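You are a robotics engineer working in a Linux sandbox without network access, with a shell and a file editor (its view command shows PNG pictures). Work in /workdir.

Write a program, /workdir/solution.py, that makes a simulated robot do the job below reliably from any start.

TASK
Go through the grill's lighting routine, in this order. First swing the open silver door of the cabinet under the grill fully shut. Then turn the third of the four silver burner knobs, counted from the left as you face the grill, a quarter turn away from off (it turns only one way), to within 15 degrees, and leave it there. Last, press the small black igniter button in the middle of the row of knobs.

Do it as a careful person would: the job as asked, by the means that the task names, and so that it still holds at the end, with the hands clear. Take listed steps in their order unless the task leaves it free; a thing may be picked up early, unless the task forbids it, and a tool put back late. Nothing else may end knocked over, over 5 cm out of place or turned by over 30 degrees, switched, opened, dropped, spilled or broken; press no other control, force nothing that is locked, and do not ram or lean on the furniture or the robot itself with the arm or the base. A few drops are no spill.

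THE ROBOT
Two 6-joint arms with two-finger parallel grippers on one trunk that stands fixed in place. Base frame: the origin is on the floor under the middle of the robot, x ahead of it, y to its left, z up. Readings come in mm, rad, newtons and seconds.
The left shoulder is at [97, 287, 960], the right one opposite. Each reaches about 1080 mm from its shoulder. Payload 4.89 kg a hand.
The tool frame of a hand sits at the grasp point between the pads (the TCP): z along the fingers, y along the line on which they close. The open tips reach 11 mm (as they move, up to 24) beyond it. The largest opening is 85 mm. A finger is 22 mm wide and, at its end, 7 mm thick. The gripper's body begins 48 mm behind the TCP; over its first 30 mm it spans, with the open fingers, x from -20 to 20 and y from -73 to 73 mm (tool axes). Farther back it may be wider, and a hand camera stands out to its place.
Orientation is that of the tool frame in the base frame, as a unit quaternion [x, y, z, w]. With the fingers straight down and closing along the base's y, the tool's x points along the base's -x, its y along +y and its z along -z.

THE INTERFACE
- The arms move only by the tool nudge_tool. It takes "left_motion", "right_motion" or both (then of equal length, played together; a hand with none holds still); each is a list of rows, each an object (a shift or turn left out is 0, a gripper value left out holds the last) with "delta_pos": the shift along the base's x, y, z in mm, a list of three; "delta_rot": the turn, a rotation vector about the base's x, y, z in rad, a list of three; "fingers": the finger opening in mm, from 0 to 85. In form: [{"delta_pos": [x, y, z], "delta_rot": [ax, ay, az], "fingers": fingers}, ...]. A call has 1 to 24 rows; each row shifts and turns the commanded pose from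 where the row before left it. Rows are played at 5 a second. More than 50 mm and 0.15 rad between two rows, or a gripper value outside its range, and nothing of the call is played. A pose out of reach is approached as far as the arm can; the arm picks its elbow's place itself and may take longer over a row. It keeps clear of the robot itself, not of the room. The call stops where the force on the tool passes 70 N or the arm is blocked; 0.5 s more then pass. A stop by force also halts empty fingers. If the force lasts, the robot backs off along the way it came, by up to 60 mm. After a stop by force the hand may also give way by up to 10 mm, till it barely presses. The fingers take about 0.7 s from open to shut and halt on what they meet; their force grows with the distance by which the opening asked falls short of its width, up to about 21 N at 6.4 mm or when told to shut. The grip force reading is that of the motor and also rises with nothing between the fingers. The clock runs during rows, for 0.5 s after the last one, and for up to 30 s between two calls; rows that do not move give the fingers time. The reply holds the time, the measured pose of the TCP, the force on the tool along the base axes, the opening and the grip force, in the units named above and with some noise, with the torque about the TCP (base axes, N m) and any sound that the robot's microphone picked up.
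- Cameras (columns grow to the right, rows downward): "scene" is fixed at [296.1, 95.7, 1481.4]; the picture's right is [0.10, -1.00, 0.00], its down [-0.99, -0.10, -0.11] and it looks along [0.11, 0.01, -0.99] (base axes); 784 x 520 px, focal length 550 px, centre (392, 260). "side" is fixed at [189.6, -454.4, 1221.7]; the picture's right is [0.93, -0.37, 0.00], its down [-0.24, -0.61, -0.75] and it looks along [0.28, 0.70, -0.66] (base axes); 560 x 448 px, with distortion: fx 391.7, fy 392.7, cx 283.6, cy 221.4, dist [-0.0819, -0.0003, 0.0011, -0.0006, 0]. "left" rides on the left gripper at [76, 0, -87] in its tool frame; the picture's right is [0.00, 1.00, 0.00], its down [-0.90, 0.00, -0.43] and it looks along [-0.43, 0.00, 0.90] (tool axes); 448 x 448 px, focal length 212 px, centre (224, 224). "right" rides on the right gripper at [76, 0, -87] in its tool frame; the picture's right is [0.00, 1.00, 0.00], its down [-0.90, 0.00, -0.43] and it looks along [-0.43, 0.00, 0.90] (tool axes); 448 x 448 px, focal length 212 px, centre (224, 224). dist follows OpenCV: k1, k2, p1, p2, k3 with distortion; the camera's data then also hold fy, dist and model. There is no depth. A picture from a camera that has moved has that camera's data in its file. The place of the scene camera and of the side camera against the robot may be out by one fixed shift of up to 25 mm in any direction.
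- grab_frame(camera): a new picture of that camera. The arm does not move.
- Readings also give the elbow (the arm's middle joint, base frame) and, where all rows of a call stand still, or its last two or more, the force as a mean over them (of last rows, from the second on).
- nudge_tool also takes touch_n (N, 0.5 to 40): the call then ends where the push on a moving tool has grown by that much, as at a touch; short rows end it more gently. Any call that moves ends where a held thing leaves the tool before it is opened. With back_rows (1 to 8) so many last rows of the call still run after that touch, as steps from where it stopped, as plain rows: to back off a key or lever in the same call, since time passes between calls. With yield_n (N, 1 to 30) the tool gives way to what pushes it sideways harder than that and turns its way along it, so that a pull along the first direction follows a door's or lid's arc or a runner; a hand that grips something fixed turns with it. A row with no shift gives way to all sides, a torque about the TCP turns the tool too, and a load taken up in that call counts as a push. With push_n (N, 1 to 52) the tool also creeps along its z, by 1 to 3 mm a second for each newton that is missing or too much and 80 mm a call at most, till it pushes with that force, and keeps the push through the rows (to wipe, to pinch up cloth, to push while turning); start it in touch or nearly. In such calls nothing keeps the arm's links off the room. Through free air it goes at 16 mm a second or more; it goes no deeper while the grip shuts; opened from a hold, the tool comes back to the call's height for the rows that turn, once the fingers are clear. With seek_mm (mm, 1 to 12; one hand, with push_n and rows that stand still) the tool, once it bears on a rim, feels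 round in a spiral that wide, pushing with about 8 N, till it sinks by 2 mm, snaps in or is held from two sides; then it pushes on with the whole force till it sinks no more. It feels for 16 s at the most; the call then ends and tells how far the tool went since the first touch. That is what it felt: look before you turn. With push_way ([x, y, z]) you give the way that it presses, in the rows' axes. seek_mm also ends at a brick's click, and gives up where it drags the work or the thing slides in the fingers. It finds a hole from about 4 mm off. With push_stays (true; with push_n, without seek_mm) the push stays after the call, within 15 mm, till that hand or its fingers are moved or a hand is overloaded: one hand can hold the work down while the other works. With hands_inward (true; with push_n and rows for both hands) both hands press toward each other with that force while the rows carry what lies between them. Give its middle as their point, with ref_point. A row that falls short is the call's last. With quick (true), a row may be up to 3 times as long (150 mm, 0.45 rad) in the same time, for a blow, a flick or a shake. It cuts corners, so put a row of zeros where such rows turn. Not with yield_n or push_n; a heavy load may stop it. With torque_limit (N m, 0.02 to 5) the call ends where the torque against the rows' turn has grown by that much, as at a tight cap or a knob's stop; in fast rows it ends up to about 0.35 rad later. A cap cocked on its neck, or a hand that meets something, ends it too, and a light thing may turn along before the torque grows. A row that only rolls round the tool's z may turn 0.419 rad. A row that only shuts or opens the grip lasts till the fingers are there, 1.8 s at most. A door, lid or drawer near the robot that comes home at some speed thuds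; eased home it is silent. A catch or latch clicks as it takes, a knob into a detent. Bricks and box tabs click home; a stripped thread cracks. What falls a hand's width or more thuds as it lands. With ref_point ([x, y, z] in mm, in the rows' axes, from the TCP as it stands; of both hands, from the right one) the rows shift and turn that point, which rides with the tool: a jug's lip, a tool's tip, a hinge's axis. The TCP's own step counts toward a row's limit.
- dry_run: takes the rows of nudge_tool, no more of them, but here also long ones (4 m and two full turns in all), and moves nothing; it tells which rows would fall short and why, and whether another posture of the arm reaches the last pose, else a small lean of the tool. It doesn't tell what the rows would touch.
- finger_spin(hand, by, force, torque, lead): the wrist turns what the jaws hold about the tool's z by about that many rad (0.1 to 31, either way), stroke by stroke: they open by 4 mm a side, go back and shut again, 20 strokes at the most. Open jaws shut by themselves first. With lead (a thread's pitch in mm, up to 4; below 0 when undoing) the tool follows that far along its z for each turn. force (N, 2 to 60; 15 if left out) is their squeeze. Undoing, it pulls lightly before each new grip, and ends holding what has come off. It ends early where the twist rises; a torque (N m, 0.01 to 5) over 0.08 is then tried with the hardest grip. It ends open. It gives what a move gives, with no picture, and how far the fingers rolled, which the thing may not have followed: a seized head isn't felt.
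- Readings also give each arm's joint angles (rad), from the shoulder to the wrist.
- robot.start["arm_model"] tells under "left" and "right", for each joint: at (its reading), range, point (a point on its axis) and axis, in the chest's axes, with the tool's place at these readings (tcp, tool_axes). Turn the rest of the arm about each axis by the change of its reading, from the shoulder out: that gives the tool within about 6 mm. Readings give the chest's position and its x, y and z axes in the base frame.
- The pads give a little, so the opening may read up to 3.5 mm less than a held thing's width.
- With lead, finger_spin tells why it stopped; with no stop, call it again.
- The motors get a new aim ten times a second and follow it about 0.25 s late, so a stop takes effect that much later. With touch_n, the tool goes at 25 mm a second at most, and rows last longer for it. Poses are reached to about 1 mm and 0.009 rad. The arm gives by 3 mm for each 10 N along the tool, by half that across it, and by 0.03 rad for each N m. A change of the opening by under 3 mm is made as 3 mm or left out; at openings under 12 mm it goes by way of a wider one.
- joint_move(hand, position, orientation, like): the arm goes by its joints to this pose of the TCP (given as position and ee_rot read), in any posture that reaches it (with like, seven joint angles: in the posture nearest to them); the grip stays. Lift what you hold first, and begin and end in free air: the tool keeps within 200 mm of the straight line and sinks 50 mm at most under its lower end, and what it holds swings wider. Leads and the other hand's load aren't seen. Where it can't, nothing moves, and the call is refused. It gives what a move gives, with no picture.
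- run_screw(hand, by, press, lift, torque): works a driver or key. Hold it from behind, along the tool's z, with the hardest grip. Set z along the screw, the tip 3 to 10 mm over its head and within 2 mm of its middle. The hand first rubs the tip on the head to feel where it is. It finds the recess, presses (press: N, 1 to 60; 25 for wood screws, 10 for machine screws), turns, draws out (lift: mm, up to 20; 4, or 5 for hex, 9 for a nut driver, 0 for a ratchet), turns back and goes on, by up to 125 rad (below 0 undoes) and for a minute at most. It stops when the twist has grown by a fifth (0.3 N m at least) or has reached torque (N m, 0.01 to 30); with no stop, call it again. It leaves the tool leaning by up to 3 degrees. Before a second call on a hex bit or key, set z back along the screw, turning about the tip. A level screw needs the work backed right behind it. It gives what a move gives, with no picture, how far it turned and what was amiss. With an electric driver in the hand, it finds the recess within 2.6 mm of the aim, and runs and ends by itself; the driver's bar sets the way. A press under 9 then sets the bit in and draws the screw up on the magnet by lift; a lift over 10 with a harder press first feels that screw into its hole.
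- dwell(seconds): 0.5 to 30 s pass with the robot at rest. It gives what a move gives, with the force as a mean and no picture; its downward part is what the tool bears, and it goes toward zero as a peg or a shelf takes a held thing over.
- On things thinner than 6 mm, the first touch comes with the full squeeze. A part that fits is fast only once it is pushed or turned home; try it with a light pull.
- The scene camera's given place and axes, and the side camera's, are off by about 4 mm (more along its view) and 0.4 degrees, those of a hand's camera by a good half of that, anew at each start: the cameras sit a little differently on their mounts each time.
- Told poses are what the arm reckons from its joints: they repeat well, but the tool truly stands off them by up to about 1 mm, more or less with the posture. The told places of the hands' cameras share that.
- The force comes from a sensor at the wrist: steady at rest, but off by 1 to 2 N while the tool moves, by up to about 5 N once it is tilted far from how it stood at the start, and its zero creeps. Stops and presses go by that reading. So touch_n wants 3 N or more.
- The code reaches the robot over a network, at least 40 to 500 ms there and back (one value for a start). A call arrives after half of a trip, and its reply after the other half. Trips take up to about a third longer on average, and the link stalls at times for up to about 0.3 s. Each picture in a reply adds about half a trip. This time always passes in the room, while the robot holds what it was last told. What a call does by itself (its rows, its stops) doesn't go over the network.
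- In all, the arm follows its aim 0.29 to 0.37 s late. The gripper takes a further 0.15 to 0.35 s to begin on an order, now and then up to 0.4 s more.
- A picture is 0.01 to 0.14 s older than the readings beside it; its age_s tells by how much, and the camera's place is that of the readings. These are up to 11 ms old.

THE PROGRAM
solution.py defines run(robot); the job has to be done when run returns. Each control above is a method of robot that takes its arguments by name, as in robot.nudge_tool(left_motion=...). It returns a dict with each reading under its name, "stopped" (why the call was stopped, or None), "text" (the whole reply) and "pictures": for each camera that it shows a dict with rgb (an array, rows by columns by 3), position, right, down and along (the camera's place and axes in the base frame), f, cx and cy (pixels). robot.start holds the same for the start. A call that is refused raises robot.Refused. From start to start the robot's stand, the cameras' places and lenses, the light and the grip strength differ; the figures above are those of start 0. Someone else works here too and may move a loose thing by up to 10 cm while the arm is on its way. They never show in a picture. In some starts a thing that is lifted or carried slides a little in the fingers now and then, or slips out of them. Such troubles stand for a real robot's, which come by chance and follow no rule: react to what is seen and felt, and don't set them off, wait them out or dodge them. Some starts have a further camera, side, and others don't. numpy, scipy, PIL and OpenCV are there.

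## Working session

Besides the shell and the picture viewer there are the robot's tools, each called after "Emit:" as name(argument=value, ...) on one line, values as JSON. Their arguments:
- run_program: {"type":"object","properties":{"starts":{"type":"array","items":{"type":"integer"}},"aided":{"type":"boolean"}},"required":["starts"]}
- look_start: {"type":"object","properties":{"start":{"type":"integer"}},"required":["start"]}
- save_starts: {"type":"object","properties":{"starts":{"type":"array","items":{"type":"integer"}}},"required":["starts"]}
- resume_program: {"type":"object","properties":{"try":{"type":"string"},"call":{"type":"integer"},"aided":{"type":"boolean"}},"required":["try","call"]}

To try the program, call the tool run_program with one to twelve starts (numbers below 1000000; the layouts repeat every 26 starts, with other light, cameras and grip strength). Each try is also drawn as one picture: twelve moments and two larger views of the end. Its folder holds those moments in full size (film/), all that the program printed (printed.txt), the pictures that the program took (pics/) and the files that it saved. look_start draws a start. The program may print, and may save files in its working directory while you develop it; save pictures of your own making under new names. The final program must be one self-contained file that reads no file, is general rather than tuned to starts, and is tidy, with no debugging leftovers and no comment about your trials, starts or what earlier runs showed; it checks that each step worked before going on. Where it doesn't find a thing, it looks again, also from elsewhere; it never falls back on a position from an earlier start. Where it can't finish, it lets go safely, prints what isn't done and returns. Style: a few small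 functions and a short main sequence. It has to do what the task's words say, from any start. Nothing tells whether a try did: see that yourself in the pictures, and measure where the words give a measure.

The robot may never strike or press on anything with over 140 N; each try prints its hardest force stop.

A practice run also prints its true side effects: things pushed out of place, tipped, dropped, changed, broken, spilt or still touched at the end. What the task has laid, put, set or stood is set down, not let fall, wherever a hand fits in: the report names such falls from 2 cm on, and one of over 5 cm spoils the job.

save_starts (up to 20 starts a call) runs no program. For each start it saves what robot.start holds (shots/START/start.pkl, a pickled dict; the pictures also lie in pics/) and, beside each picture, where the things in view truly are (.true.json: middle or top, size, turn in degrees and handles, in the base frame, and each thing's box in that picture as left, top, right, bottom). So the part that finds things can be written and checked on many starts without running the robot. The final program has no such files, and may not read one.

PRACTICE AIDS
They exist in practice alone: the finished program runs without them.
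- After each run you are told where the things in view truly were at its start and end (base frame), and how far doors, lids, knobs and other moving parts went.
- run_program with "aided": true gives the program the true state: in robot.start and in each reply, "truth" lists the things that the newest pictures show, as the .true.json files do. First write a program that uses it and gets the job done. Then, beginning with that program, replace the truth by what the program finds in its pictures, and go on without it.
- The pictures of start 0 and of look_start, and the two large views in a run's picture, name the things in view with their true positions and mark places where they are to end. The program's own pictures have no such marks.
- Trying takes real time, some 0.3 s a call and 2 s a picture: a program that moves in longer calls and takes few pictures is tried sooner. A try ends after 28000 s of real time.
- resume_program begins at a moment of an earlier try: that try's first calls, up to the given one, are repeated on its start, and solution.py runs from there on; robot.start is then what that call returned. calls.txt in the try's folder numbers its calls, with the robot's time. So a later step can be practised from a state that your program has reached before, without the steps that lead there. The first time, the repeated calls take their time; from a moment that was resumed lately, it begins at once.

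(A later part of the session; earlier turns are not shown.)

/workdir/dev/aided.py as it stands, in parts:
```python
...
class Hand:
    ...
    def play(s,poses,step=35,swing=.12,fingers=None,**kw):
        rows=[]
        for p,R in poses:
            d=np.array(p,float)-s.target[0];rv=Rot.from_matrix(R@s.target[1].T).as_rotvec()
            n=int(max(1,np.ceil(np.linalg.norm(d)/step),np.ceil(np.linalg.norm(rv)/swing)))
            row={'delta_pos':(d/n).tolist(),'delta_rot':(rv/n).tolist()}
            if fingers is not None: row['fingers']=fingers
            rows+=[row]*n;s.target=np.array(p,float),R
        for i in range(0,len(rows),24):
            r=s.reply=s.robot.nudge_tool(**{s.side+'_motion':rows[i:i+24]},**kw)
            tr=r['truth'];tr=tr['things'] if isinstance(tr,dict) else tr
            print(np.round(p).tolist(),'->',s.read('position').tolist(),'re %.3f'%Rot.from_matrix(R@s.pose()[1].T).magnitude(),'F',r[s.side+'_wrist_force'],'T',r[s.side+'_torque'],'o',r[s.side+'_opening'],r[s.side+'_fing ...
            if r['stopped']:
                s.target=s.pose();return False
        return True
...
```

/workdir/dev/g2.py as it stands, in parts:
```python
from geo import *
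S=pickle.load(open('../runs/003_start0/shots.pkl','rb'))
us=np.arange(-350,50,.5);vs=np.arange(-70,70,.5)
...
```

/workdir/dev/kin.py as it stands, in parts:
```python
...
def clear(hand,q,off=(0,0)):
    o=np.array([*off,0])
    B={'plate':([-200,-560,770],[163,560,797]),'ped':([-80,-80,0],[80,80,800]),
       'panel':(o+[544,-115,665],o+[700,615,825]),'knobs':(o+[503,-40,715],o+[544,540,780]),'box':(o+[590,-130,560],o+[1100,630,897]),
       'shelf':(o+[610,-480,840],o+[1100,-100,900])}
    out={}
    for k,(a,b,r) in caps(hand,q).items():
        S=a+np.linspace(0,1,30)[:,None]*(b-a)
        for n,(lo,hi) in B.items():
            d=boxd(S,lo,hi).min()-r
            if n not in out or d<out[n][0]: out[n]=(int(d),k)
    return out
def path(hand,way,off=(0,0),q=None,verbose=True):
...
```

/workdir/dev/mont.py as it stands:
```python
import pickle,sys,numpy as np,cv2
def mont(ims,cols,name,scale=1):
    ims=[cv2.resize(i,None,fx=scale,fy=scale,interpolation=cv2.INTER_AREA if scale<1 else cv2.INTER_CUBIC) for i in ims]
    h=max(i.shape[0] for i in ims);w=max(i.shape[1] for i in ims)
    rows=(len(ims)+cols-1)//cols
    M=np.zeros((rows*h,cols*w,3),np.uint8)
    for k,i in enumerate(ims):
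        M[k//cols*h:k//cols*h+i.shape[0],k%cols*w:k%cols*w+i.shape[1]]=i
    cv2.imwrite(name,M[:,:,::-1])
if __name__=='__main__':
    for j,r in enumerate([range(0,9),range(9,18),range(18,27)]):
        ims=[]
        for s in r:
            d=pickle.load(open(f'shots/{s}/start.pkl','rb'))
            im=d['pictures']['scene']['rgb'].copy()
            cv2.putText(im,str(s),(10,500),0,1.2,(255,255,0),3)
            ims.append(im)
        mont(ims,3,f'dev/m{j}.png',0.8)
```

View /workdir/dev/a.png

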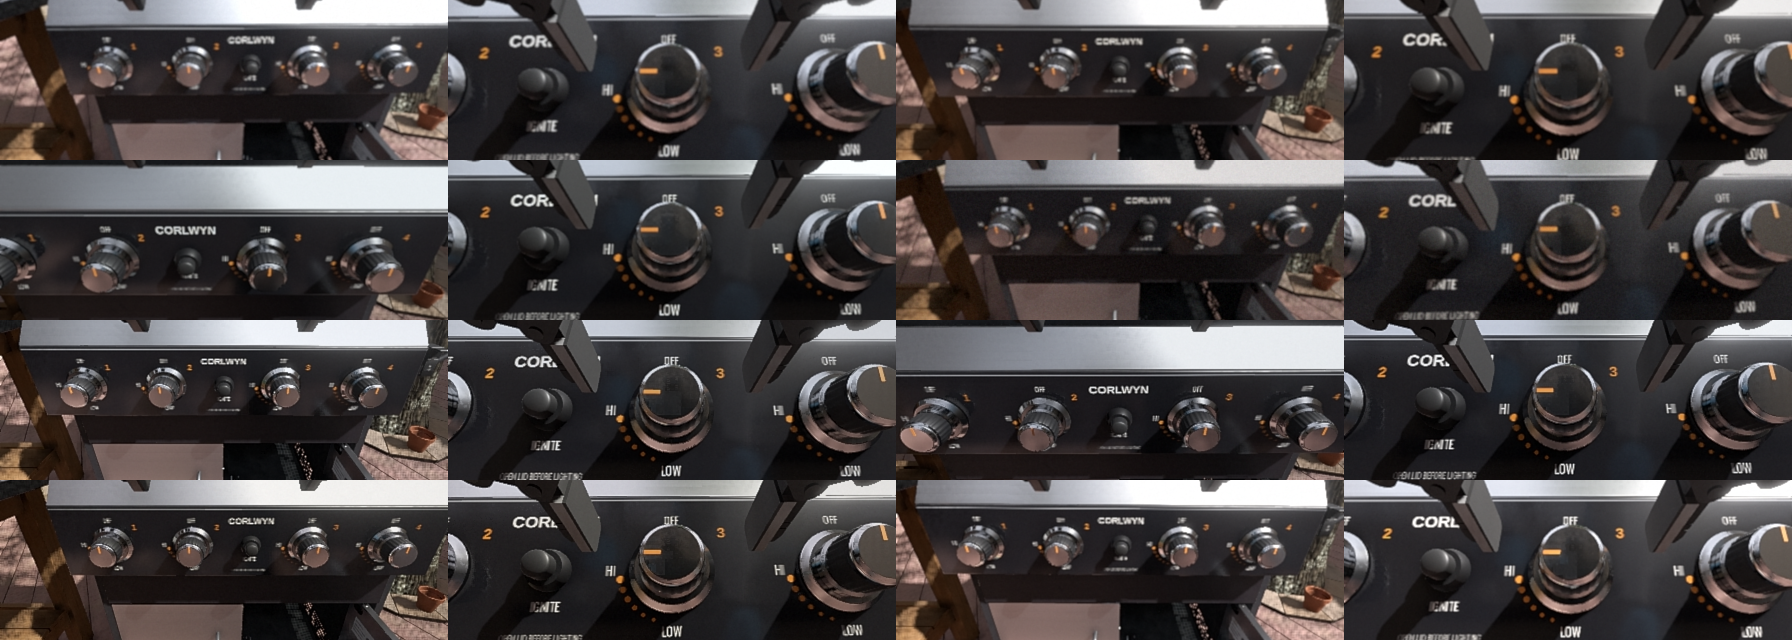

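```bash
cd /workdir/dev; cat > v1.py <<'E'
import pickle,glob,numpy as np,cv2
from scipy import ndimage
from scipy.optimize import least_squares
from scipy.spatial.transform import Rotation as Rot
from mont import mont
def load():
    out=[]
    for d in sorted(glob.glob('/workdir/runs/00[78]_start*')):
        out.append((d.split('/')[-1],pickle.load(open(d+'/G.pkl','rb')),{t:p for t,p,_ in pickle.load(open(d+'/shots.pkl','rb'))}))
    return out
def orangeness(rgb):
    r,g,b=cv2.split(cv2.GaussianBlur(rgb.astype(np.float32),(0,0),1.0))
    c=np.minimum(g-b,r-g)
    return c-cv2.morphologyEx(c,cv2.MORPH_OPEN,np.ones((11,11),np.uint8))
def spots(rgb,floor=8):
    o=orangeness(rgb)
    peaks=np.argwhere((o==ndimage.maximum_filter(o,5))&(o>floor))
    taken=np.zeros(o.shape,bool);out=[]
    for v,u in peaks[np.argsort(-o[tuple(peaks.T)])]:
        if taken[v,u]: continue
        win=np.s_[max(v-20,0):v+21,max(u-20,0):u+21]
        lab=ndimage.label(o[win]>.5*o[v,u])[0]
        blob=lab==lab[v-win[0].start,u-win[1].start]
        if not taken[win][blob].any():
            cv,cu=ndimage.center_of_mass(blob*o[win])
            out.append((cu+win[1].start+.5,cv+win[0].start+.5,o[v,u],blob.sum()))
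        taken[win]|=blob
    return np.array(out)
if __name__=='__main__':
    ims=[]
    for n,G,S in load():
        print(n,[len(spots(S[t]['rgb'])) for t in S])
        if n[9:] in('5','2','7'):
            for t in ('s1','k0'):
                im=cv2.resize(S[t]['rgb'],None,fx=2,fy=2,interpolation=cv2.INTER_CUBIC)
                for u,v,s,a in spots(S[t]['rgb']):
                    cv2.circle(im,(int(2*u),int(2*v)),6,(0,255,0),1)
                im=im[::-1,::-1].copy()
                for u,v,s,a in spots(S[t]['rgb']):
                    cv2.putText(im,str(int(s)),(int(896-2*u)+6,int(896-2*v)),0,.4,(255,255,0),1)
                ims.append(im[380:660] if t=='s1' else im[260:540])
    mont(ims,2,'a.png')
E
python3 v1.py
```

```text
007_start3 [30, 32, 30, 1, 20, 23, 25, 20, 26, 22, 23, 28]
008_start0 [19, 28, 18, 2, 19, 21, 14, 13, 25, 20, 21, 24]
008_start1 [28, 29, 16, 2, 20, 22, 14, 14, 22, 19, 18, 21]
008_start10 [34, 44, 22, 4, 26, 21, 15, 15, 23, 24, 26, 25]
008_start14 [39, 42, 28, 2, 21, 21, 21, 17, 21, 23, 22, 29]
008_start2 [32, 37, 18, 1, 20, 20, 13, 14, 20, 19, 19, 22]
008_start4 [16, 24, 17, 1, 19, 20, 11, 12, 21, 19, 17, 20]
008_start5 [29, 34, 16, 2, 20, 20, 15, 13, 21, 18, 19, 20]
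008_start6 [32, 43, 21, 4, 19, 22, 15, 13, 22, 20, 22, 27]
008_start7 [24, 28, 20, 2, 19, 22, 19, 10, 22, 20, 17, 22]
008_start9 [36, 35, 16, 2, 23, 23, 14, 17, 22, 22, 22, 23]
```

View /workdir/dev/a.png

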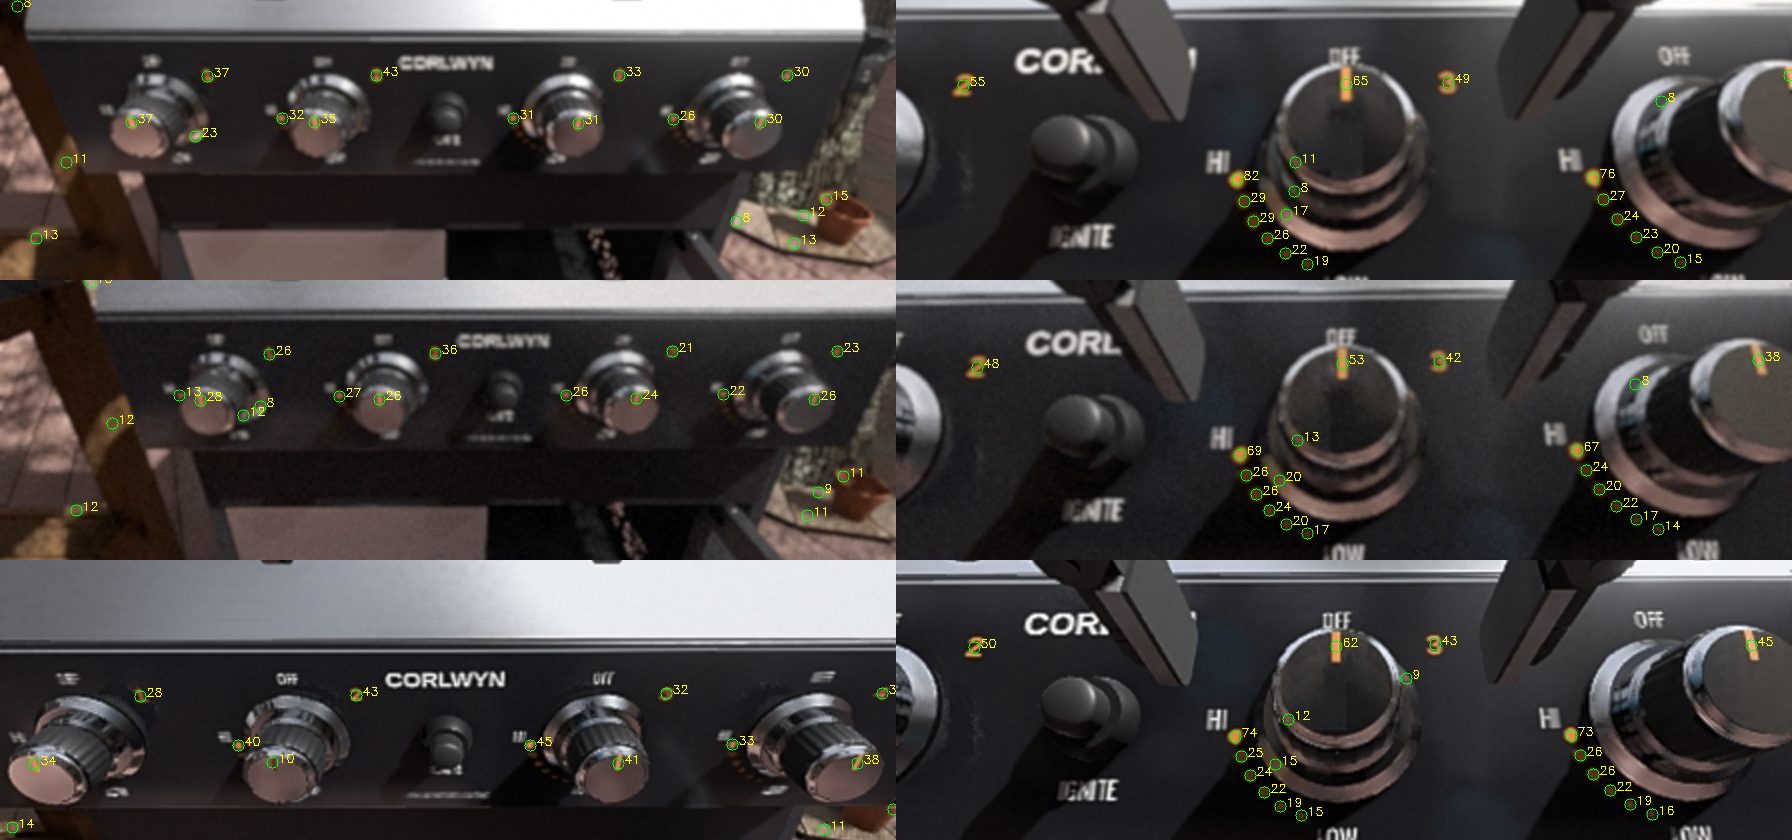

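```bash
cd /workdir/dev; cat > v2.py <<'E'
from v1 import *
KY=[258,108,-108,-258]
def marks(m):
    return np.array([[a+[0,y,0] for a in m.reshape(3,3)] for y in KY]).reshape(-1,3)
def proj(p,X,e):
    A=np.array([p['right'],p['down'],p['along']])
    c=((X-p['position'])@A.T-e[:3])@Rot.from_rotvec(e[3:]).as_matrix()
    return p['f']*c[...,:2]/c[...,2:]+[p['cx'],p['cy']]
m0=np.array([-40,0,12, 0,-44,36, 0,44,-6.])
D=load();E=np.zeros((len(D),6));m=m0
SP=[{t:spots(S[t]['rgb']) for t in S} for n,G,S in D]
for it,gate in enumerate((8,4,2.5)):
    obs=[]
    for i,(n,G,S) in enumerate(D):
        for t in ('s1','s2','door','k0','k1','k2','b','end'):
            sp=SP[i][t];uv=proj(S[t],G+marks(m),E[i])
            d=np.linalg.norm(uv[:,None]-sp[None,:,:2],axis=2);j=(sp[:,2]*np.exp(-d**2/2/gate**2)).argmax(1)
            k=[a for a in range(12) if d[a,j[a]]<gate and not(a==6 and t in('b','end'))]
            obs.append((i,t,k,sp[j[k],:2]))
    def res(x):
        e=x[9:].reshape(-1,6);M=marks(x[:9])
        return np.concatenate([(proj(D[i][2][t],D[i][1]+M[k],e[i])-uv).ravel()/.4 for i,t,k,uv in obs]+[(e/[2,2,2,.004,.004,.004]).ravel()])
    r=least_squares(res,np.r_[m,E.ravel()],loss='soft_l1',x_scale='jac');m=r.x[:9];E=r.x[9:].reshape(-1,6)
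    print(np.round(m,2),np.median(np.abs(r.fun))*.4,len(r.fun))
print(np.round(E*[1,1,1,57.3,57.3,57.3],2));print(np.round(E.mean(0)*[1,1,1,57.3,57.3,57.3],2))
for a in range(12):
    rr=np.array([(proj(D[i][2][t],D[i][1]+marks(m)[a],E[i])-uv[k.index(a)]) for i,t,k,uv in obs if a in k])
    print(a,len(rr),np.round(np.median(rr,0),2),np.round(rr.std(0),2))
E
python3 v2.py
```

```text
[-34.72  -0.44  13.35   7.95 -46.26  36.06   7.79  45.35  -8.15] 0.2128285384831088 1068
[-34.4   -0.3   13.46   8.08 -46.15  36.13   8.16  45.56  -7.99] 0.20163015695156616 1260
[-34.41  -0.36  13.47   8.13 -46.18  36.06   8.13  45.51  -7.98] 0.1934858767725487 1234
[[ 0.66 -1.7   2.94 -0.02  0.22  0.23]
 [-0.06  0.59 -1.35 -0.14  0.03 -0.03]
 [-1.94  0.08 -0.94  0.   -0.16  0.07]
 [ 2.49  0.88 -1.09  0.12  0.1  -0.27]
 [-1.23 -2.25  3.68 -0.35  0.05  0.05]
 [ 0.53  0.8   5.91 -0.23  0.    0.08]
 [-2.11 -0.35 -0.13 -0.17  0.    0.04]
 [ 0.82 -0.96 -3.23 -0.29 -0.11  0.17]
 [-0.53  0.93 -3.11 -0.07 -0.04 -0.05]
 [-2.14  0.12 -3.31 -0.02 -0.04  0.09]
 [ 0.31  0.4  -1.35 -0.07  0.09  0.14]]
[-0.29 -0.13 -0.18 -0.11  0.01  0.05]
0 16 [ 0.04 -0.02] [0.51 0.59]
1 29 [-0.07  0.  ] [0.43 0.46]
2 3 [-0.72 -0.74] [0.06 0.15]
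3 43 [ 0.01 -0.09] [0.48 0.3 ]
4 74 [-0.03  0.11] [0.32 0.36]
5 28 [0.13 1.08] [0.71 0.66]
6 56 [0.01 0.07] [0.24 0.36]
7 66 [ 0.02 -0.23] [0.25 0.25]
8 77 [ 0.08 -0.02] [0.34 0.25]
9 64 [-0.05  0.14] [0.31 0.42]
10 53 [0.02 0.03] [0.53 0.51]
11 75 [-0.11  0.02] [0.61 0.41]
```

```bash
cd /workdir; cat > solution.py <<'E'
"""Grill lighting routine: shut the cabinet door, turn the third knob, press the igniter.

The right hand does the work and its camera does the looking. The grill is found by the
orange marks on its control panel. Lengths are in mm, angles in degrees, forces in N.
"""
import cv2
import numpy as np
from scipy import ndimage
from scipy.optimize import least_squares
from scipy.spatial.transform import Rotation

# The grill's build, in its own frame: the origin is on the panel behind the igniter,
# x points into the grill, y to the left and z up.
KNOBS = np.array([[-42.5, y, 0] for y in (258, 108, -108, -258)])  # faces, from the left
KNOB = KNOBS[2]
KNOB_WIDTH = 49
POINTER_RADIUS = 13.4
ROUND_A_KNOB = np.array([[0, 0, POINTER_RADIUS], [42.5, -46, 36], [42.5, 45.4, -8]])
MARKS = (KNOBS[:, None] + ROUND_A_KNOB).reshape(-1, 3)  # pointers, numerals and HI dots
IGNITER = np.array([-25.0, 0, 0])
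HINGE = np.array([56.0, -300, -196])  # at the door's top
DOOR_THICKNESS = 18

# The hand.
TIP = np.array([0, 0, 24.0])  # middle of the shut fingertips, in the tool frame
TIP_EDGE = np.array([-11, 0, 24.0])  # their edge that leads when they slant down
OPEN, SHUT = 85, 0
TRAVEL_HEIGHT = 1000
LOOKOUTS = [((420, 200, 930), 0, 50), ((420, -30, 930), 10, 50), ((520, -150, 970), 0, 55),
            ((520, 250, 970), 10, 55), ((380, 50, 1000), 0, 70)]  # place, heading, pitch
STAND_OFF = 32  # of the grasp point from the knobs' faces
TILT = 12  # a level hand would bring the wrist too near the robot's own stand
FIRM = 48


class Failed(Exception):
    """A step could not be done."""


def turn(axis, degrees):
    return Rotation.from_euler(axis, degrees, degrees=True).as_matrix()


def pointing(heading, pitch):
    """Tool axes with the fingers pitched down from level and the camera underneath."""
    return turn('z', heading) @ turn('y', 90 + pitch)


class Hand:
    """One arm, moved through poses (position, axes) in the base frame."""

    def __init__(self, robot, side):
        self.robot, self.side, self.reply = robot, side, robot.start
        self.target = self.pose()
        self.clicked = False

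    def read(self, name):
        return np.array(self.reply[f'{self.side}_{name}'])

    def pose(self):
        return self.read('position'), Rotation.from_quat(self.read('ee_rot')).as_matrix()

    def rows_to(self, pose, step):
        shift = np.subtract(pose[0], self.target[0])
        swing = Rotation.from_matrix(pose[1] @ self.target[1].T).as_rotvec()
        count = int(max(np.linalg.norm(shift) / step, np.linalg.norm(swing) / 0.12)) + 1
        self.target = np.array(pose[0], float), pose[1]
        return [{'delta_pos': (shift / count).tolist(), 'delta_rot': (swing / count).tolist()}] * count

    def push(self, poses, step=35, fingers=None, **limits):
        """Head through the poses, step mm a row. Returns whether something stopped the hand."""
        rows = [row for pose in poses for row in self.rows_to(pose, step)]
        if fingers is not None:
            rows = [dict(row, fingers=fingers) for row in rows]
        for first in range(0, len(rows), 24):
            self.reply = self.robot.nudge_tool(**{f'{self.side}_motion': rows[first:first + 24]}, **limits)
            self.clicked |= 'click' in str(self.reply.get('heard'))
            if self.reply['stopped']:
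                self.target = self.pose()
                return True
        return False

    def move(self, poses, **options):
        """Go through free air and make sure of arriving."""
        for way in poses, poses[-1:]:
            if self.push(way, **options):
                raise Failed(f"the {self.side} hand met something: {self.reply['stopped']}")
            position, axes = self.pose()
            miss = np.linalg.norm(position - self.target[0])
            if miss < 3 and Rotation.from_matrix(axes @ self.target[1].T).magnitude() < 0.03:
                return
            self.target = position, axes
            if miss > 15:
                break
        raise Failed(f'the {self.side} hand fell short of {np.round(poses[-1][0])}')

    def grip(self, opening):
        self.push([self.target], fingers=opening)
        return float(self.read('opening'))

    def look(self):
        return self.robot.grab_frame(camera=self.side)['pictures'][self.side]


def orangeness(rgb):
    """How much more orange each pixel is than its surroundings."""
    red, green, blue = cv2.split(cv2.GaussianBlur(rgb.astype(np.float32), (0, 0), 1))
    return cv2.morphologyEx(np.minimum(red - green, green - blue), cv2.MORPH_TOPHAT, np.ones((11, 11)))


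def orange_spots(rgb):
    """The pixel centres of the clearest small orange spots, the strongest first."""
    orange = orangeness(rgb)
    peaks = np.argwhere((orange == ndimage.maximum_filter(orange, 5)) & (orange > 8))
    taken = np.zeros(orange.shape, bool)
    spots, strengths = [], []
    for row, column in peaks[np.argsort(-orange[tuple(peaks.T)])][:80]:
        labels = ndimage.label(orange > orange[row, column] / 2)[0]
        blob = labels == labels[row, column]
        if blob.sum() < 300 and not taken[blob].any():
            spots.append(np.add(ndimage.center_of_mass(blob * orange)[::-1], 0.5))
            strengths.append(orange[row, column])
        taken |= blob
    clear = np.array(strengths) > 0.45 * min(strengths[:3], default=0)
    return np.reshape(spots, (-1, 2))[clear][:24]


def project(view, points, mount=np.zeros(6)):
    """Pixels of base-frame points; mount is the camera's small shift and turn off its told pose."""
    axes = np.array([view['right'], view['down'], view['along']])
    seen = ((points - view['position']) @ axes.T - mount[:3]) @ Rotation.from_rotvec(mount[3:]).as_matrix()
    return view['f'] * seen[..., :2] / np.maximum(seen[..., 2:], 1) + [view['cx'], view['cy']]


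def sample(image, pixels):
    """The image's values at the pixels, zero outside it."""
    return ndimage.map_coordinates(image, [pixels[..., 1] - 0.5, pixels[..., 0] - 0.5], order=1)


class Grill:
    """Where the grill stands, as fitted to all the views taken of its panel."""

    def __init__(self):
        self.views = []
        self.origin, self.heading, self.mount = None, None, np.zeros(6)

    def point(self, local):
        return self.origin + np.asarray(local) @ turn('z', self.heading).T

    def pose(self, local, axes):
        return self.point(local), turn('z', self.heading) @ axes

    def local(self, point):
        return (point - self.origin) @ turn('z', self.heading)

    def pixels(self, view, local):
        return project(view, self.point(local), self.mount)

    def add(self, view):
        self.views.append(dict(view, spots=orange_spots(view['rgb'])))

    def search(self):
        """Try each spot as each mark, at each depth and heading; keep what meets most spots."""
        view = max(self.views, key=lambda view: len(view['spots']))
        slopes = (view['spots'] - [view['cx'], view['cy']]) / view['f']
        rays = view['along'] + slopes @ np.array([view['right'], view['down']])
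        places = (view['position'] + np.arange(140, 620, 6)[:, None, None] * rays).reshape(-1, 3)
        nearness = []
        for view in self.views:
            empty = np.ones(view['rgb'].shape[:2], bool)
            empty[tuple(view['spots'].astype(int).T[::-1])] = False
            nearness.append(np.exp(-(ndimage.distance_transform_edt(empty) / 5) ** 2))
        best = -1
        for heading in range(-24, 25, 3):
            marks = MARKS @ turn('z', heading).T
            origins = (places[:, None] - marks).reshape(-1, 3)
            score = sum(sample(near, project(view, origins[:, None] + marks)).sum(1)
                        for view, near in zip(self.views, nearness))
            if score.max(initial=-1) > best:
                best, self.origin, self.heading = score.max(), origins[score.argmax()], heading
        return best > 0

    def matches(self, view, gate):
        """The numbers of the marks that have a spot within gate pixels, and those spots."""
        gaps = np.linalg.norm(self.pixels(view, MARKS)[:, None] - view['spots'], axis=2)
        numbers = np.flatnonzero((gaps < gate).any(1))
        return numbers, view['spots'][(gaps[numbers] < gate).argmax(1)] if len(numbers) else np.zeros((0, 2))

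    def fit(self):
        """Refine the grill's place and the camera's mounting. Returns the marks met in each view."""
        def misfit(values):
            self.origin, self.heading, self.mount = values[:3], values[3], values[4:]
            errors = [(self.pixels(view, MARKS[numbers]) - spots).ravel() / 0.4
                      for view, (numbers, spots) in zip(self.views, pairs)]
            return np.concatenate(errors + [self.mount / [1.5, 1.5, 3, 0.003, 0.003, 0.003]])

        for gate in 9, 5, 2.5:
            pairs = [self.matches(view, gate) for view in self.views]
            start = np.r_[self.origin, self.heading, self.mount]
            misfit(least_squares(misfit, start, loss='soft_l1', x_scale=[1] * 7 + [0.003] * 3).x)
        return [self.matches(view, 2)[0] for view in self.views]

    def door_angle(self, view):
        """How far the door stands open, from the two edges of its top; None if they don't show."""
        angles = np.arange(-4, 120, 0.5)
        across = np.array([-12, -6, 6, 12]) * DOOR_THICKNESS / 18
        strip = np.array([[[side, radius, 0] for radius in range(70, 280, 3)] for side in across])
        pixels = self.pixels(view, HINGE + np.array([strip @ turn('z', angle).T for angle in angles]))
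        colours = np.stack([sample(np.sqrt(view['rgb'][..., c].astype(float)), pixels) for c in range(3)], -1)
        steps = np.linalg.norm(colours[:, [0, 3]] - colours[:, [1, 2]], axis=-1)
        score = np.percentile(steps, 35, axis=2).sum(1)
        return angles[score.argmax()] if score.max() > 2.5 * np.median(score) else None

    def knob_angle(self, view):
        """How far the third knob is turned from off, by its pointer; None if that doesn't show."""
        angles = np.arange(-60, 240)
        line = np.array([[0, 0, radius] for radius in range(9, 18)])
        pixels = self.pixels(view, KNOB + np.array([line @ turn('x', -angle).T for angle in angles]))
        score = sample(orangeness(view['rgb']), pixels).mean(1)
        return np.average(angles, weights=score > score.max() / 2) if score.max() > 15 else None
E
cat > dev/t1.py <<'E'
import sys,time;sys.path.insert(0,'/workdir')
from solution import *
from v1 import load
for n,G,S in load():
    G=G+[8,0,0];g=Grill();t=time.time()
    g.add(S['s1']);g.add(S['s2']);g.search();e0=g.origin-G;h0=g.heading;m=g.fit();t=time.time()-t
    o=[n[4:],np.round(e0).tolist(),h0,[len(a) for a in m],len(set(np.concatenate(m))),np.round(g.origin-G,1).tolist(),round(g.heading,2),'%.1fs'%t]
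    g.add(S['door']);g.fit();o+=['|',np.round(g.origin-G,1).tolist(),[g.door_angle(S[t]) for t in('door','end')]]
    for t in('k0','k1','k2'): g.add(S[t])
    m=g.fit();o+=['|',[len(a) for a in m[3:]],np.round(g.point(KNOB)-G-KNOB,1).tolist(),round(g.heading,2),[round(g.knob_angle(S[t]),1) for t in('k0','k2','k3','k4','b','end')]]
    print(*[str(a).replace('np.float64','') for a in o])
E
cd dev; python3 t1.py
```

```text
start3 [-2.0, -3.0, 3.0] 0 [10, 8] 11 [1.8, -1.5, 2.3] 0.06 0.6s | [0.5, -1.7, 1.8] [(93.0), (-0.5)] | [6, 7, 5] [0.4, -0.6, 0.3] -0.0 [(0.0), (0.0), (90.5), (90.5), (89.0), (90.0)]
start0 [2.0, 1.0, -3.0] 0 [10, 6] 10 [0.6, 0.8, -1.8] 0.03 0.5s | [0.3, 0.8, -1.3] [(93.0), (0.0)] | [7, 8, 5] [0.3, -0.1, 0.1] -0.05 [(-0.5), (-1.5), (89.0), (89.5), (89.0), (92.0)]
start1 [-0.0, 3.0, -0.0] 0 [12, 10] 12 [1.9, 2.1, -0.2] 0.15 0.7s | [0.0, 2.1, 0.7] [(93.5), (-1.5)] | [7, 8, 4] [0.0, 0.1, 0.3] 0.02 [(0.0), (-1.0), (90.0), (89.5), (88.5), (87.5)]
start10 [1.0, -4.0, 0.0] 0 [11, 11] 11 [2.6, -1.9, -1.1] 0.02 0.9s | [0.2, -1.6, 0.6] [(93.0), (-0.5)] | [5, 7, 5] [-0.1, 0.1, 0.4] 0.01 [(-0.5), (-1.0), (90.5), (89.5), (90.0), (89.0)]
start14 [-3.0, 0.0, 1.0] 0 [11, 10] 11 [-1.4, 1.0, 1.9] -0.05 0.9s | [0.3, 0.9, 0.8] [(93.0), (0.0)] | [6, 8, 4] [-0.5, -0.4, 0.1] -0.04 [(-1.5), (-1.5), (90.0), (90.0), (91.0), (92.0)]
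start2 [-4.0, -1.0, -1.0] 0 [11, 8] 11 [-0.4, -1.3, -1.0] -0.07 0.7s | [0.4, -1.5, -1.2] [(93.5), (-0.5)] | [5, 7, 5] [-0.2, -1.1, -0.4] -0.02 [(-1.5), (0.0), (88.5), (90.0), (91.0), (90.0)]
start4 [-2.0, 1.0, 0.0] 0 [10, 6] 10 [-0.1, 1.2, -0.4] -0.08 0.4s | [0.1, 0.7, -1.6] [(93.5), (0.0)] | [7, 8, 4] [0.3, -0.4, -0.5] 0.03 [(-1.5), (-0.5), (88.5), (88.5), (88.5), (89.5)]
start5 [2.0, -0.0, -1.0] 0 [12, 10] 12 [0.9, -0.6, -1.5] 0.13 0.9s | [0.5, -0.4, -0.6] [(93.0), (-0.5)] | [7, 7, 4] [0.1, 0.1, -0.1] -0.03 [(0.0), (-1.0), (90.0), (89.5), (88.5), (89.0)]
start6 [2.0, 1.0, -3.0] 0 [11, 11] 11 [1.3, 0.1, -2.4] 0.03 0.8s | [0.2, 0.4, -1.6] [(93.0), (-0.5)] | [7, 7, 4] [0.0, 0.0, -0.5] 0.03 [(-0.5), (-0.5), (89.0), (89.5), (90.5), (86.5)]
start7 [2.0, 2.0, -1.0] 0 [10, 8] 11 [1.7, 1.7, -1.5] -0.0 0.6s | [0.2, 2.0, -0.6] [(93.5), (-0.5)] | [7, 8, 4] [-0.1, 0.6, 0.6] 0.07 [(0.0), (-0.5), (90.0), (89.5), (90.5), (91.5)]
start9 [2.0, -1.0, -2.0] 0 [12, 10] 12 [0.6, -0.8, -0.7] -0.06 0.9s | [0.6, -0.6, 0.1] [(93.5), (0.0)] | [7, 8, 4] [0.3, -0.2, 0.2] -0.07 [(-1.0), (-1.5), (89.0), (90.5), (89.5), (89.0)]
```

```bash
cd /workdir; python3 - <<'E'
s=open('solution.py').read()
s=s.replace('''STAND_OFF = 32  # of the grasp point from the knobs' faces
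TILT = 12  # a level hand would bring the wrist too near the robot's own stand
FIRM = 48
''','''DOOR_VIEWS = [((-128, -300, 60), 85), ((-150, -200, 110), 75)]  # place in the grill's frame, pitch
STAND_OFF = 32  # of the grasp point from the knobs' faces
TILT = 12  # a level hand would bring the wrist too near the robot's own stand
ATTEMPTS = 3
''').replace('''TIP = np.array([0, 0, 24.0])  # middle of the shut fingertips, in the tool frame
TIP_EDGE = np.array([-11, 0, 24.0])  # their edge that leads when they slant down
''','''TIP_EDGE = np.array([-11, 0, 24])  # leading edge of the shut fingertips, in the tool frame
''')
s+='''

def raise_hands(left, right):
    """Lift both hands off the grill and park the left one aside."""
    down = pointing(0, 90)
    for hand in left, right:
        hand.move([([*hand.pose()[0][:2], TRAVEL_HEIGHT], down)])
    left.move([([420, 500, TRAVEL_HEIGHT], down)])


def find_grill(hand, grill):
    """Look from one place after another till two views agree on a panel with all four knobs."""
    for place, heading, pitch in LOOKOUTS:
        hand.move([(place, pointing(heading, pitch))])
        grill.add(hand.look())
        if len(grill.views) > 1 and grill.search():
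            met = grill.fit()
            marks = np.unique(np.concatenate(met))
            knobs = np.unique(marks // len(ROUND_A_KNOB))
            if len(marks) >= 8 and len(knobs) == len(KNOBS) and sorted(map(len, met))[-2] >= 4:
                return
    raise Failed("the grill's panel was not found")


def see_door(hand, grill):
    """The door's angle as seen from above, or None."""
    for place, pitch in DOOR_VIEWS:
        hand.move([grill.pose(place, pointing(0, pitch))], fingers=OPEN)
        grill.add(hand.look())
        grill.fit()
        angle = grill.door_angle(grill.views[-1])
        if angle is not None:
            return angle
    return None


def door_pose(grill, angle, gap=0, height=-37):
    """The fingertips gap mm off the outer face of the door at this angle, above its handle."""
    axes = pointing(angle, 35 + angle / 4.5)
    tip = HINGE + turn('z', angle) @ [-DOOR_THICKNESS / 2 - gap, 230, height]
    return grill.pose(tip - axes @ TIP_EDGE, axes)


def swing_door(hand, grill, angle):
    """Push the door along its arc and ease it home. Returns whether it was felt to be home."""
    gap = np.interp(angle, [0, 60], [110, 50])
    above = door_pose(grill, angle, gap, 120)
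    hand.move([above, door_pose(grill, angle, gap, 40)], fingers=SHUT)
    if hand.push([door_pose(grill, angle, gap)], step=5, touch_n=10):
        hand.move([above])
        return False
    hand.move([door_pose(grill, angle, 15)])
    if hand.push([door_pose(grill, along) for along in np.arange(angle, 7, -3)], step=7):
        hand.move([(hand.target[0] - 40 * hand.target[1][:, 2], hand.target[1])])
        hand.move([(hand.target[0] + [0, 0, 60], hand.target[1])])
        return False
    for force in 12, 40:
        met = hand.push([door_pose(grill, 0, -25)], step=2, touch_n=force)
        position, axes = hand.pose()
        short_by = HINGE[0] - DOOR_THICKNESS / 2 - grill.local(position + axes @ TIP_EDGE)[0]
        if short_by < 2:
            break
    hand.move([door_pose(grill, 0, 120)])
    return met and -10 < short_by < 2


def shut_door(hand, grill):
    angle = see_door(hand, grill)
    for _ in range(ATTEMPTS):
        if angle is None:
            raise Failed('the door was not seen')
        home = swing_door(hand, grill, max(angle, 0))
        angle = see_door(hand, grill)
        if home and (angle is None or angle < 3):
            return
    raise Failed('the door would not stay shut')


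def panel_pose(grill, y, depth=-STAND_OFF, roll=0):
    """The grasp point on the row of controls, depth mm past the knobs' faces."""
    return grill.pose([KNOB[0] + depth, y, 0], turn('x', roll) @ pointing(0, TILT))


def over_panel(grill, y):
    """The pose by which the wrist passes the robot's stand, to and from the row of controls."""
    return grill.pose([KNOB[0] - STAND_OFF, y, 80], pointing(0, 45))


def see_knob(hand, grill):
    """The third knob's angle as seen from close by."""
    for roll in 0, 30, -30:
        hand.move([panel_pose(grill, KNOB[1], roll=roll)])
        angle = grill.knob_angle(hand.look())
        if angle is not None:
            return angle
    raise Failed("the third knob's pointer was not seen")


def twist_knob(hand, grill, degrees):
    """Grip the third knob, turn it anticlockwise about its own axis and let go."""
    rolls = np.linspace(degrees / 2, -degrees / 2, 19)
    hand.move([panel_pose(grill, KNOB[1], roll=rolls[0])])
    blocked = hand.push([panel_pose(grill, KNOB[1], 2, rolls[0])], step=5, touch_n=8)
    if not blocked and abs(hand.grip(SHUT) - KNOB_WIDTH) < 6:
        hand.push([panel_pose(grill, KNOB[1], 2, roll) for roll in rolls], torque_limit=1.5)
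    if hand.grip(OPEN) < OPEN - 10:
        raise Failed('the fingers did not let go of the knob')
    position, axes = hand.target
    hand.move([(grill.point([KNOB[0] - STAND_OFF, *grill.local(position)[1:]]), axes)])


def turn_knob(hand, grill):
    hand.move([over_panel(grill, KNOB[1]), panel_pose(grill, KNOB[1])])
    for roll in -45, 45:
        hand.move([panel_pose(grill, KNOB[1], roll=roll)])
        grill.add(hand.look())
    grill.fit()
    angle = see_knob(hand, grill)
    for _ in range(ATTEMPTS):
        twist_knob(hand, grill, 90 - angle)
        angle = see_knob(hand, grill)
        if abs(angle - 90) < 7:
            return
    if abs(angle - 90) > 12:
        raise Failed(f'the third knob stands at {angle:.0f} degrees')


def press_igniter(hand, grill):
    """Press the button with the shut fingertips, harder if it does not click."""
    for force in 25, 40, 40:
        hand.move([panel_pose(grill, IGNITER[1])], fingers=OPEN)
        grill.add(hand.look())
        grill.fit()
        hand.grip(SHUT)
        hand.clicked = False
        axes = pointing(0, TILT)
        hand.push([grill.pose(IGNITER + [30, 0, 6] - axes @ TIP_EDGE, axes)], step=2, touch_n=force)
        hand.move([panel_pose(grill, IGNITER[1])])
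        if hand.clicked:
            return
    raise Failed('the igniter did not click')


def stand_clear(hand, grill):
    """Take the hand away and look whether the door and the knob still stand as they were left."""
    hand.move([over_panel(grill, -50), grill.pose([-128, -108, 170], pointing(0, 55))], fingers=OPEN)
    view = hand.look()
    door, knob = grill.door_angle(view), grill.knob_angle(view)
    if door is not None and door > 4:
        raise Failed(f'the door has come open by {door:.0f} degrees')
    if knob is not None and abs(knob - 90) > 15:
        raise Failed(f'the third knob has moved to {knob:.0f} degrees')


def let_go(hand):
    """Open the fingers and draw back along them."""
    try:
        if hand.read('opening') > 10:
            hand.grip(OPEN)
        position, axes = hand.target
        hand.push([(position - 50 * axes[:, 2], axes)], step=5, touch_n=15)
    except hand.robot.Refused as refusal:
        print(f'Could not draw back: {refusal}')


def run(robot):
    left, right, grill = Hand(robot, 'left'), Hand(robot, 'right'), Grill()
    to_do = [find_grill, shut_door, turn_knob, press_igniter, stand_clear]
    try:
        raise_hands(left, right)
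        while to_do:
            to_do[0](right, grill)
            to_do.pop(0)
        print('Done: the door is shut, the third knob is at a quarter turn and the igniter was pressed.')
    except (Failed, robot.Refused) as trouble:
        let_go(right)
        print(f"Stopped: {trouble}. Not done: {', '.join(step.__name__.replace('_', ' ') for step in to_do)}.")
'''
open('solution.py','w').write(s)
s=open('dev/kin.py').read()
s=s.replace("'cam':(","'knuckle':(P+R@[0,-55,-63],P+R@[0,55,-63],22),'tips':(P+R@[0,-45,5],P+R@[0,45,5],12),'cam':(").replace("[503,-40,715]","[509,-33,723]").replace("[544,540,780]","[552,533,773]").replace("[544,-115,665]","[552,-115,675]")
open('dev/kin.py','w').write(s)
E
cat > dev/p7.py <<'E'
import sys;sys.path.insert(0,'/workdir')
from solution import *
import kin
for off in [(0,0),(0,-50),(100,-100)]:
    g=Grill();g.origin=np.array([552+off[0],250+off[1],748.]);g.heading=0
    W=[('look',(np.array(p,float),pointing(h,t))) for p,h,t in LOOKOUTS]
    dv=[('dv',g.pose(p,pointing(0,t))) for p,t in DOOR_VIEWS]
    def door(a):
        gap=np.interp(a,[0,60],[110,50])
        return [('above%d'%a,door_pose(g,a,gap,120)),('low',door_pose(g,a,gap))]+[('sw',door_pose(g,b)) for b in np.linspace(a,0,4)]+[('back',door_pose(g,0,120))]
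    W+=dv+door(93)+dv[:1]+door(5)+dv[:1]+door(45)+dv[:1]+door(115)+dv[:1]+[('over',over_panel(g,-108)),('pp',panel_pose(g,-108)),('r',panel_pose(g,-108,roll=-45)),('r',panel_pose(g,-108,roll=45)),('b',panel_pose(g,0)),('over',over_panel(g,-50)),('end',g.pose([-128,-108,170],pointing(0,55)))]
    q=kin.path('right',[(np.array([600,-100,1000.]),pointing(0,90))],off,verbose=False)
    import io,contextlib
    print(off)
    for n,w in W:
        b=io.StringIO()
        with contextlib.redirect_stdout(b): q=kin.path('right',[w],off,q)
        t=b.getvalue();d=eval(t[t.index('{'):]);lim=float(t.split('lim')[1].split()[0])
        d={k:v for k,v in d.items() if v[0]<32}
        if d or lim<.15: print('  ',n,np.round(w[0]),lim,d)
E
cd dev; python3 p7.py
```

```text
(0, 0)
   dv [424. -50. 808.] 0.73 {'plate': (29, 'w2')}
   above5 [449. 167. 677.] 0.69 {'plate': (8, 'w2')}
   low [449. 167. 520.] 0.44 {'plate': (23, 'w1')}
   dv [424. -50. 808.] 0.73 {'plate': (29, 'w2')}
   above45 [376.  43. 681.] 0.6 {'plate': (-10, 'w2')}
   low [376.  43. 524.] 0.47 {'plate': (-1, 'w2')}
   dv [424. -50. 808.] 0.73 {'plate': (29, 'w2')}
   dv [424. -50. 808.] 0.73 {'plate': (29, 'w2')}
   pp [478. 142. 748.] 0.4 {'plate': (14, 'w2'), 'knobs': (14, 'tips')}
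   r [478. 142. 748.] 0.21 {'plate': (23, 'w3'), 'knobs': (14, 'tips')}
   r [478. 142. 748.] 0.55 {'plate': (23, 'w3'), 'knobs': (14, 'tips')}
   b [478. 250. 748.] 0.33 {'plate': (23, 'w3'), 'knobs': (14, 'tips')}
   over [478. 200. 828.] 0.76 {'plate': (14, 'w2'), 'knobs': (14, 'tips')}
(0, -50)
   dv [ 424. -100.  808.] 0.63 {'plate': (25, 'w2')}
   above5 [449. 117. 677.] 0.72 {'plate': (5, 'w2')}
   low [449. 117. 520.] 0.45 {'plate': (23, 'w1')}
   dv [ 424. -100.  808.] 0.63 {'plate': (25, 'w2')}
   above45 [376.  -7. 681.] 0.49 {'plate': (-16, 'w2')}
   low [376.  -7. 524.] 0.39 {'plate': (-6, 'w2')}
   dv [ 424. -100.  808.] 0.63 {'plate': (25, 'w2')}
   dv [ 424. -100.  808.] 0.63 {'plate': (25, 'w2')}
   pp [478.  92. 748.] 0.45 {'plate': (13, 'w2'), 'knobs': (14, 'tips')}
   r [478.  92. 748.] 0.25 {'plate': (23, 'w3'), 'knobs': (14, 'tips')}
   r [478.  92. 748.] 0.42 {'plate': (23, 'w3'), 'knobs': (14, 'tips')}
   b [478. 200. 748.] 0.36 {'plate': (23, 'w3'), 'knobs': (14, 'tips')}
   over [478. 150. 828.] 0.79 {'plate': (14, 'w2'), 'knobs': (14, 'tips')}
(100, -100)
   pp [578.  42. 748.] 0.57 {'knobs': (14, 'tips')}
   r [578.  42. 748.] 0.44 {'knobs': (14, 'tips')}
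   r [578.  42. 748.] 0.39 {'knobs': (14, 'tips')}
   b [578. 150. 748.] 0.52 {'knobs': (14, 'tips')}
   over [578. 100. 828.] 0.88 {'knobs': (14, 'tips')}
```

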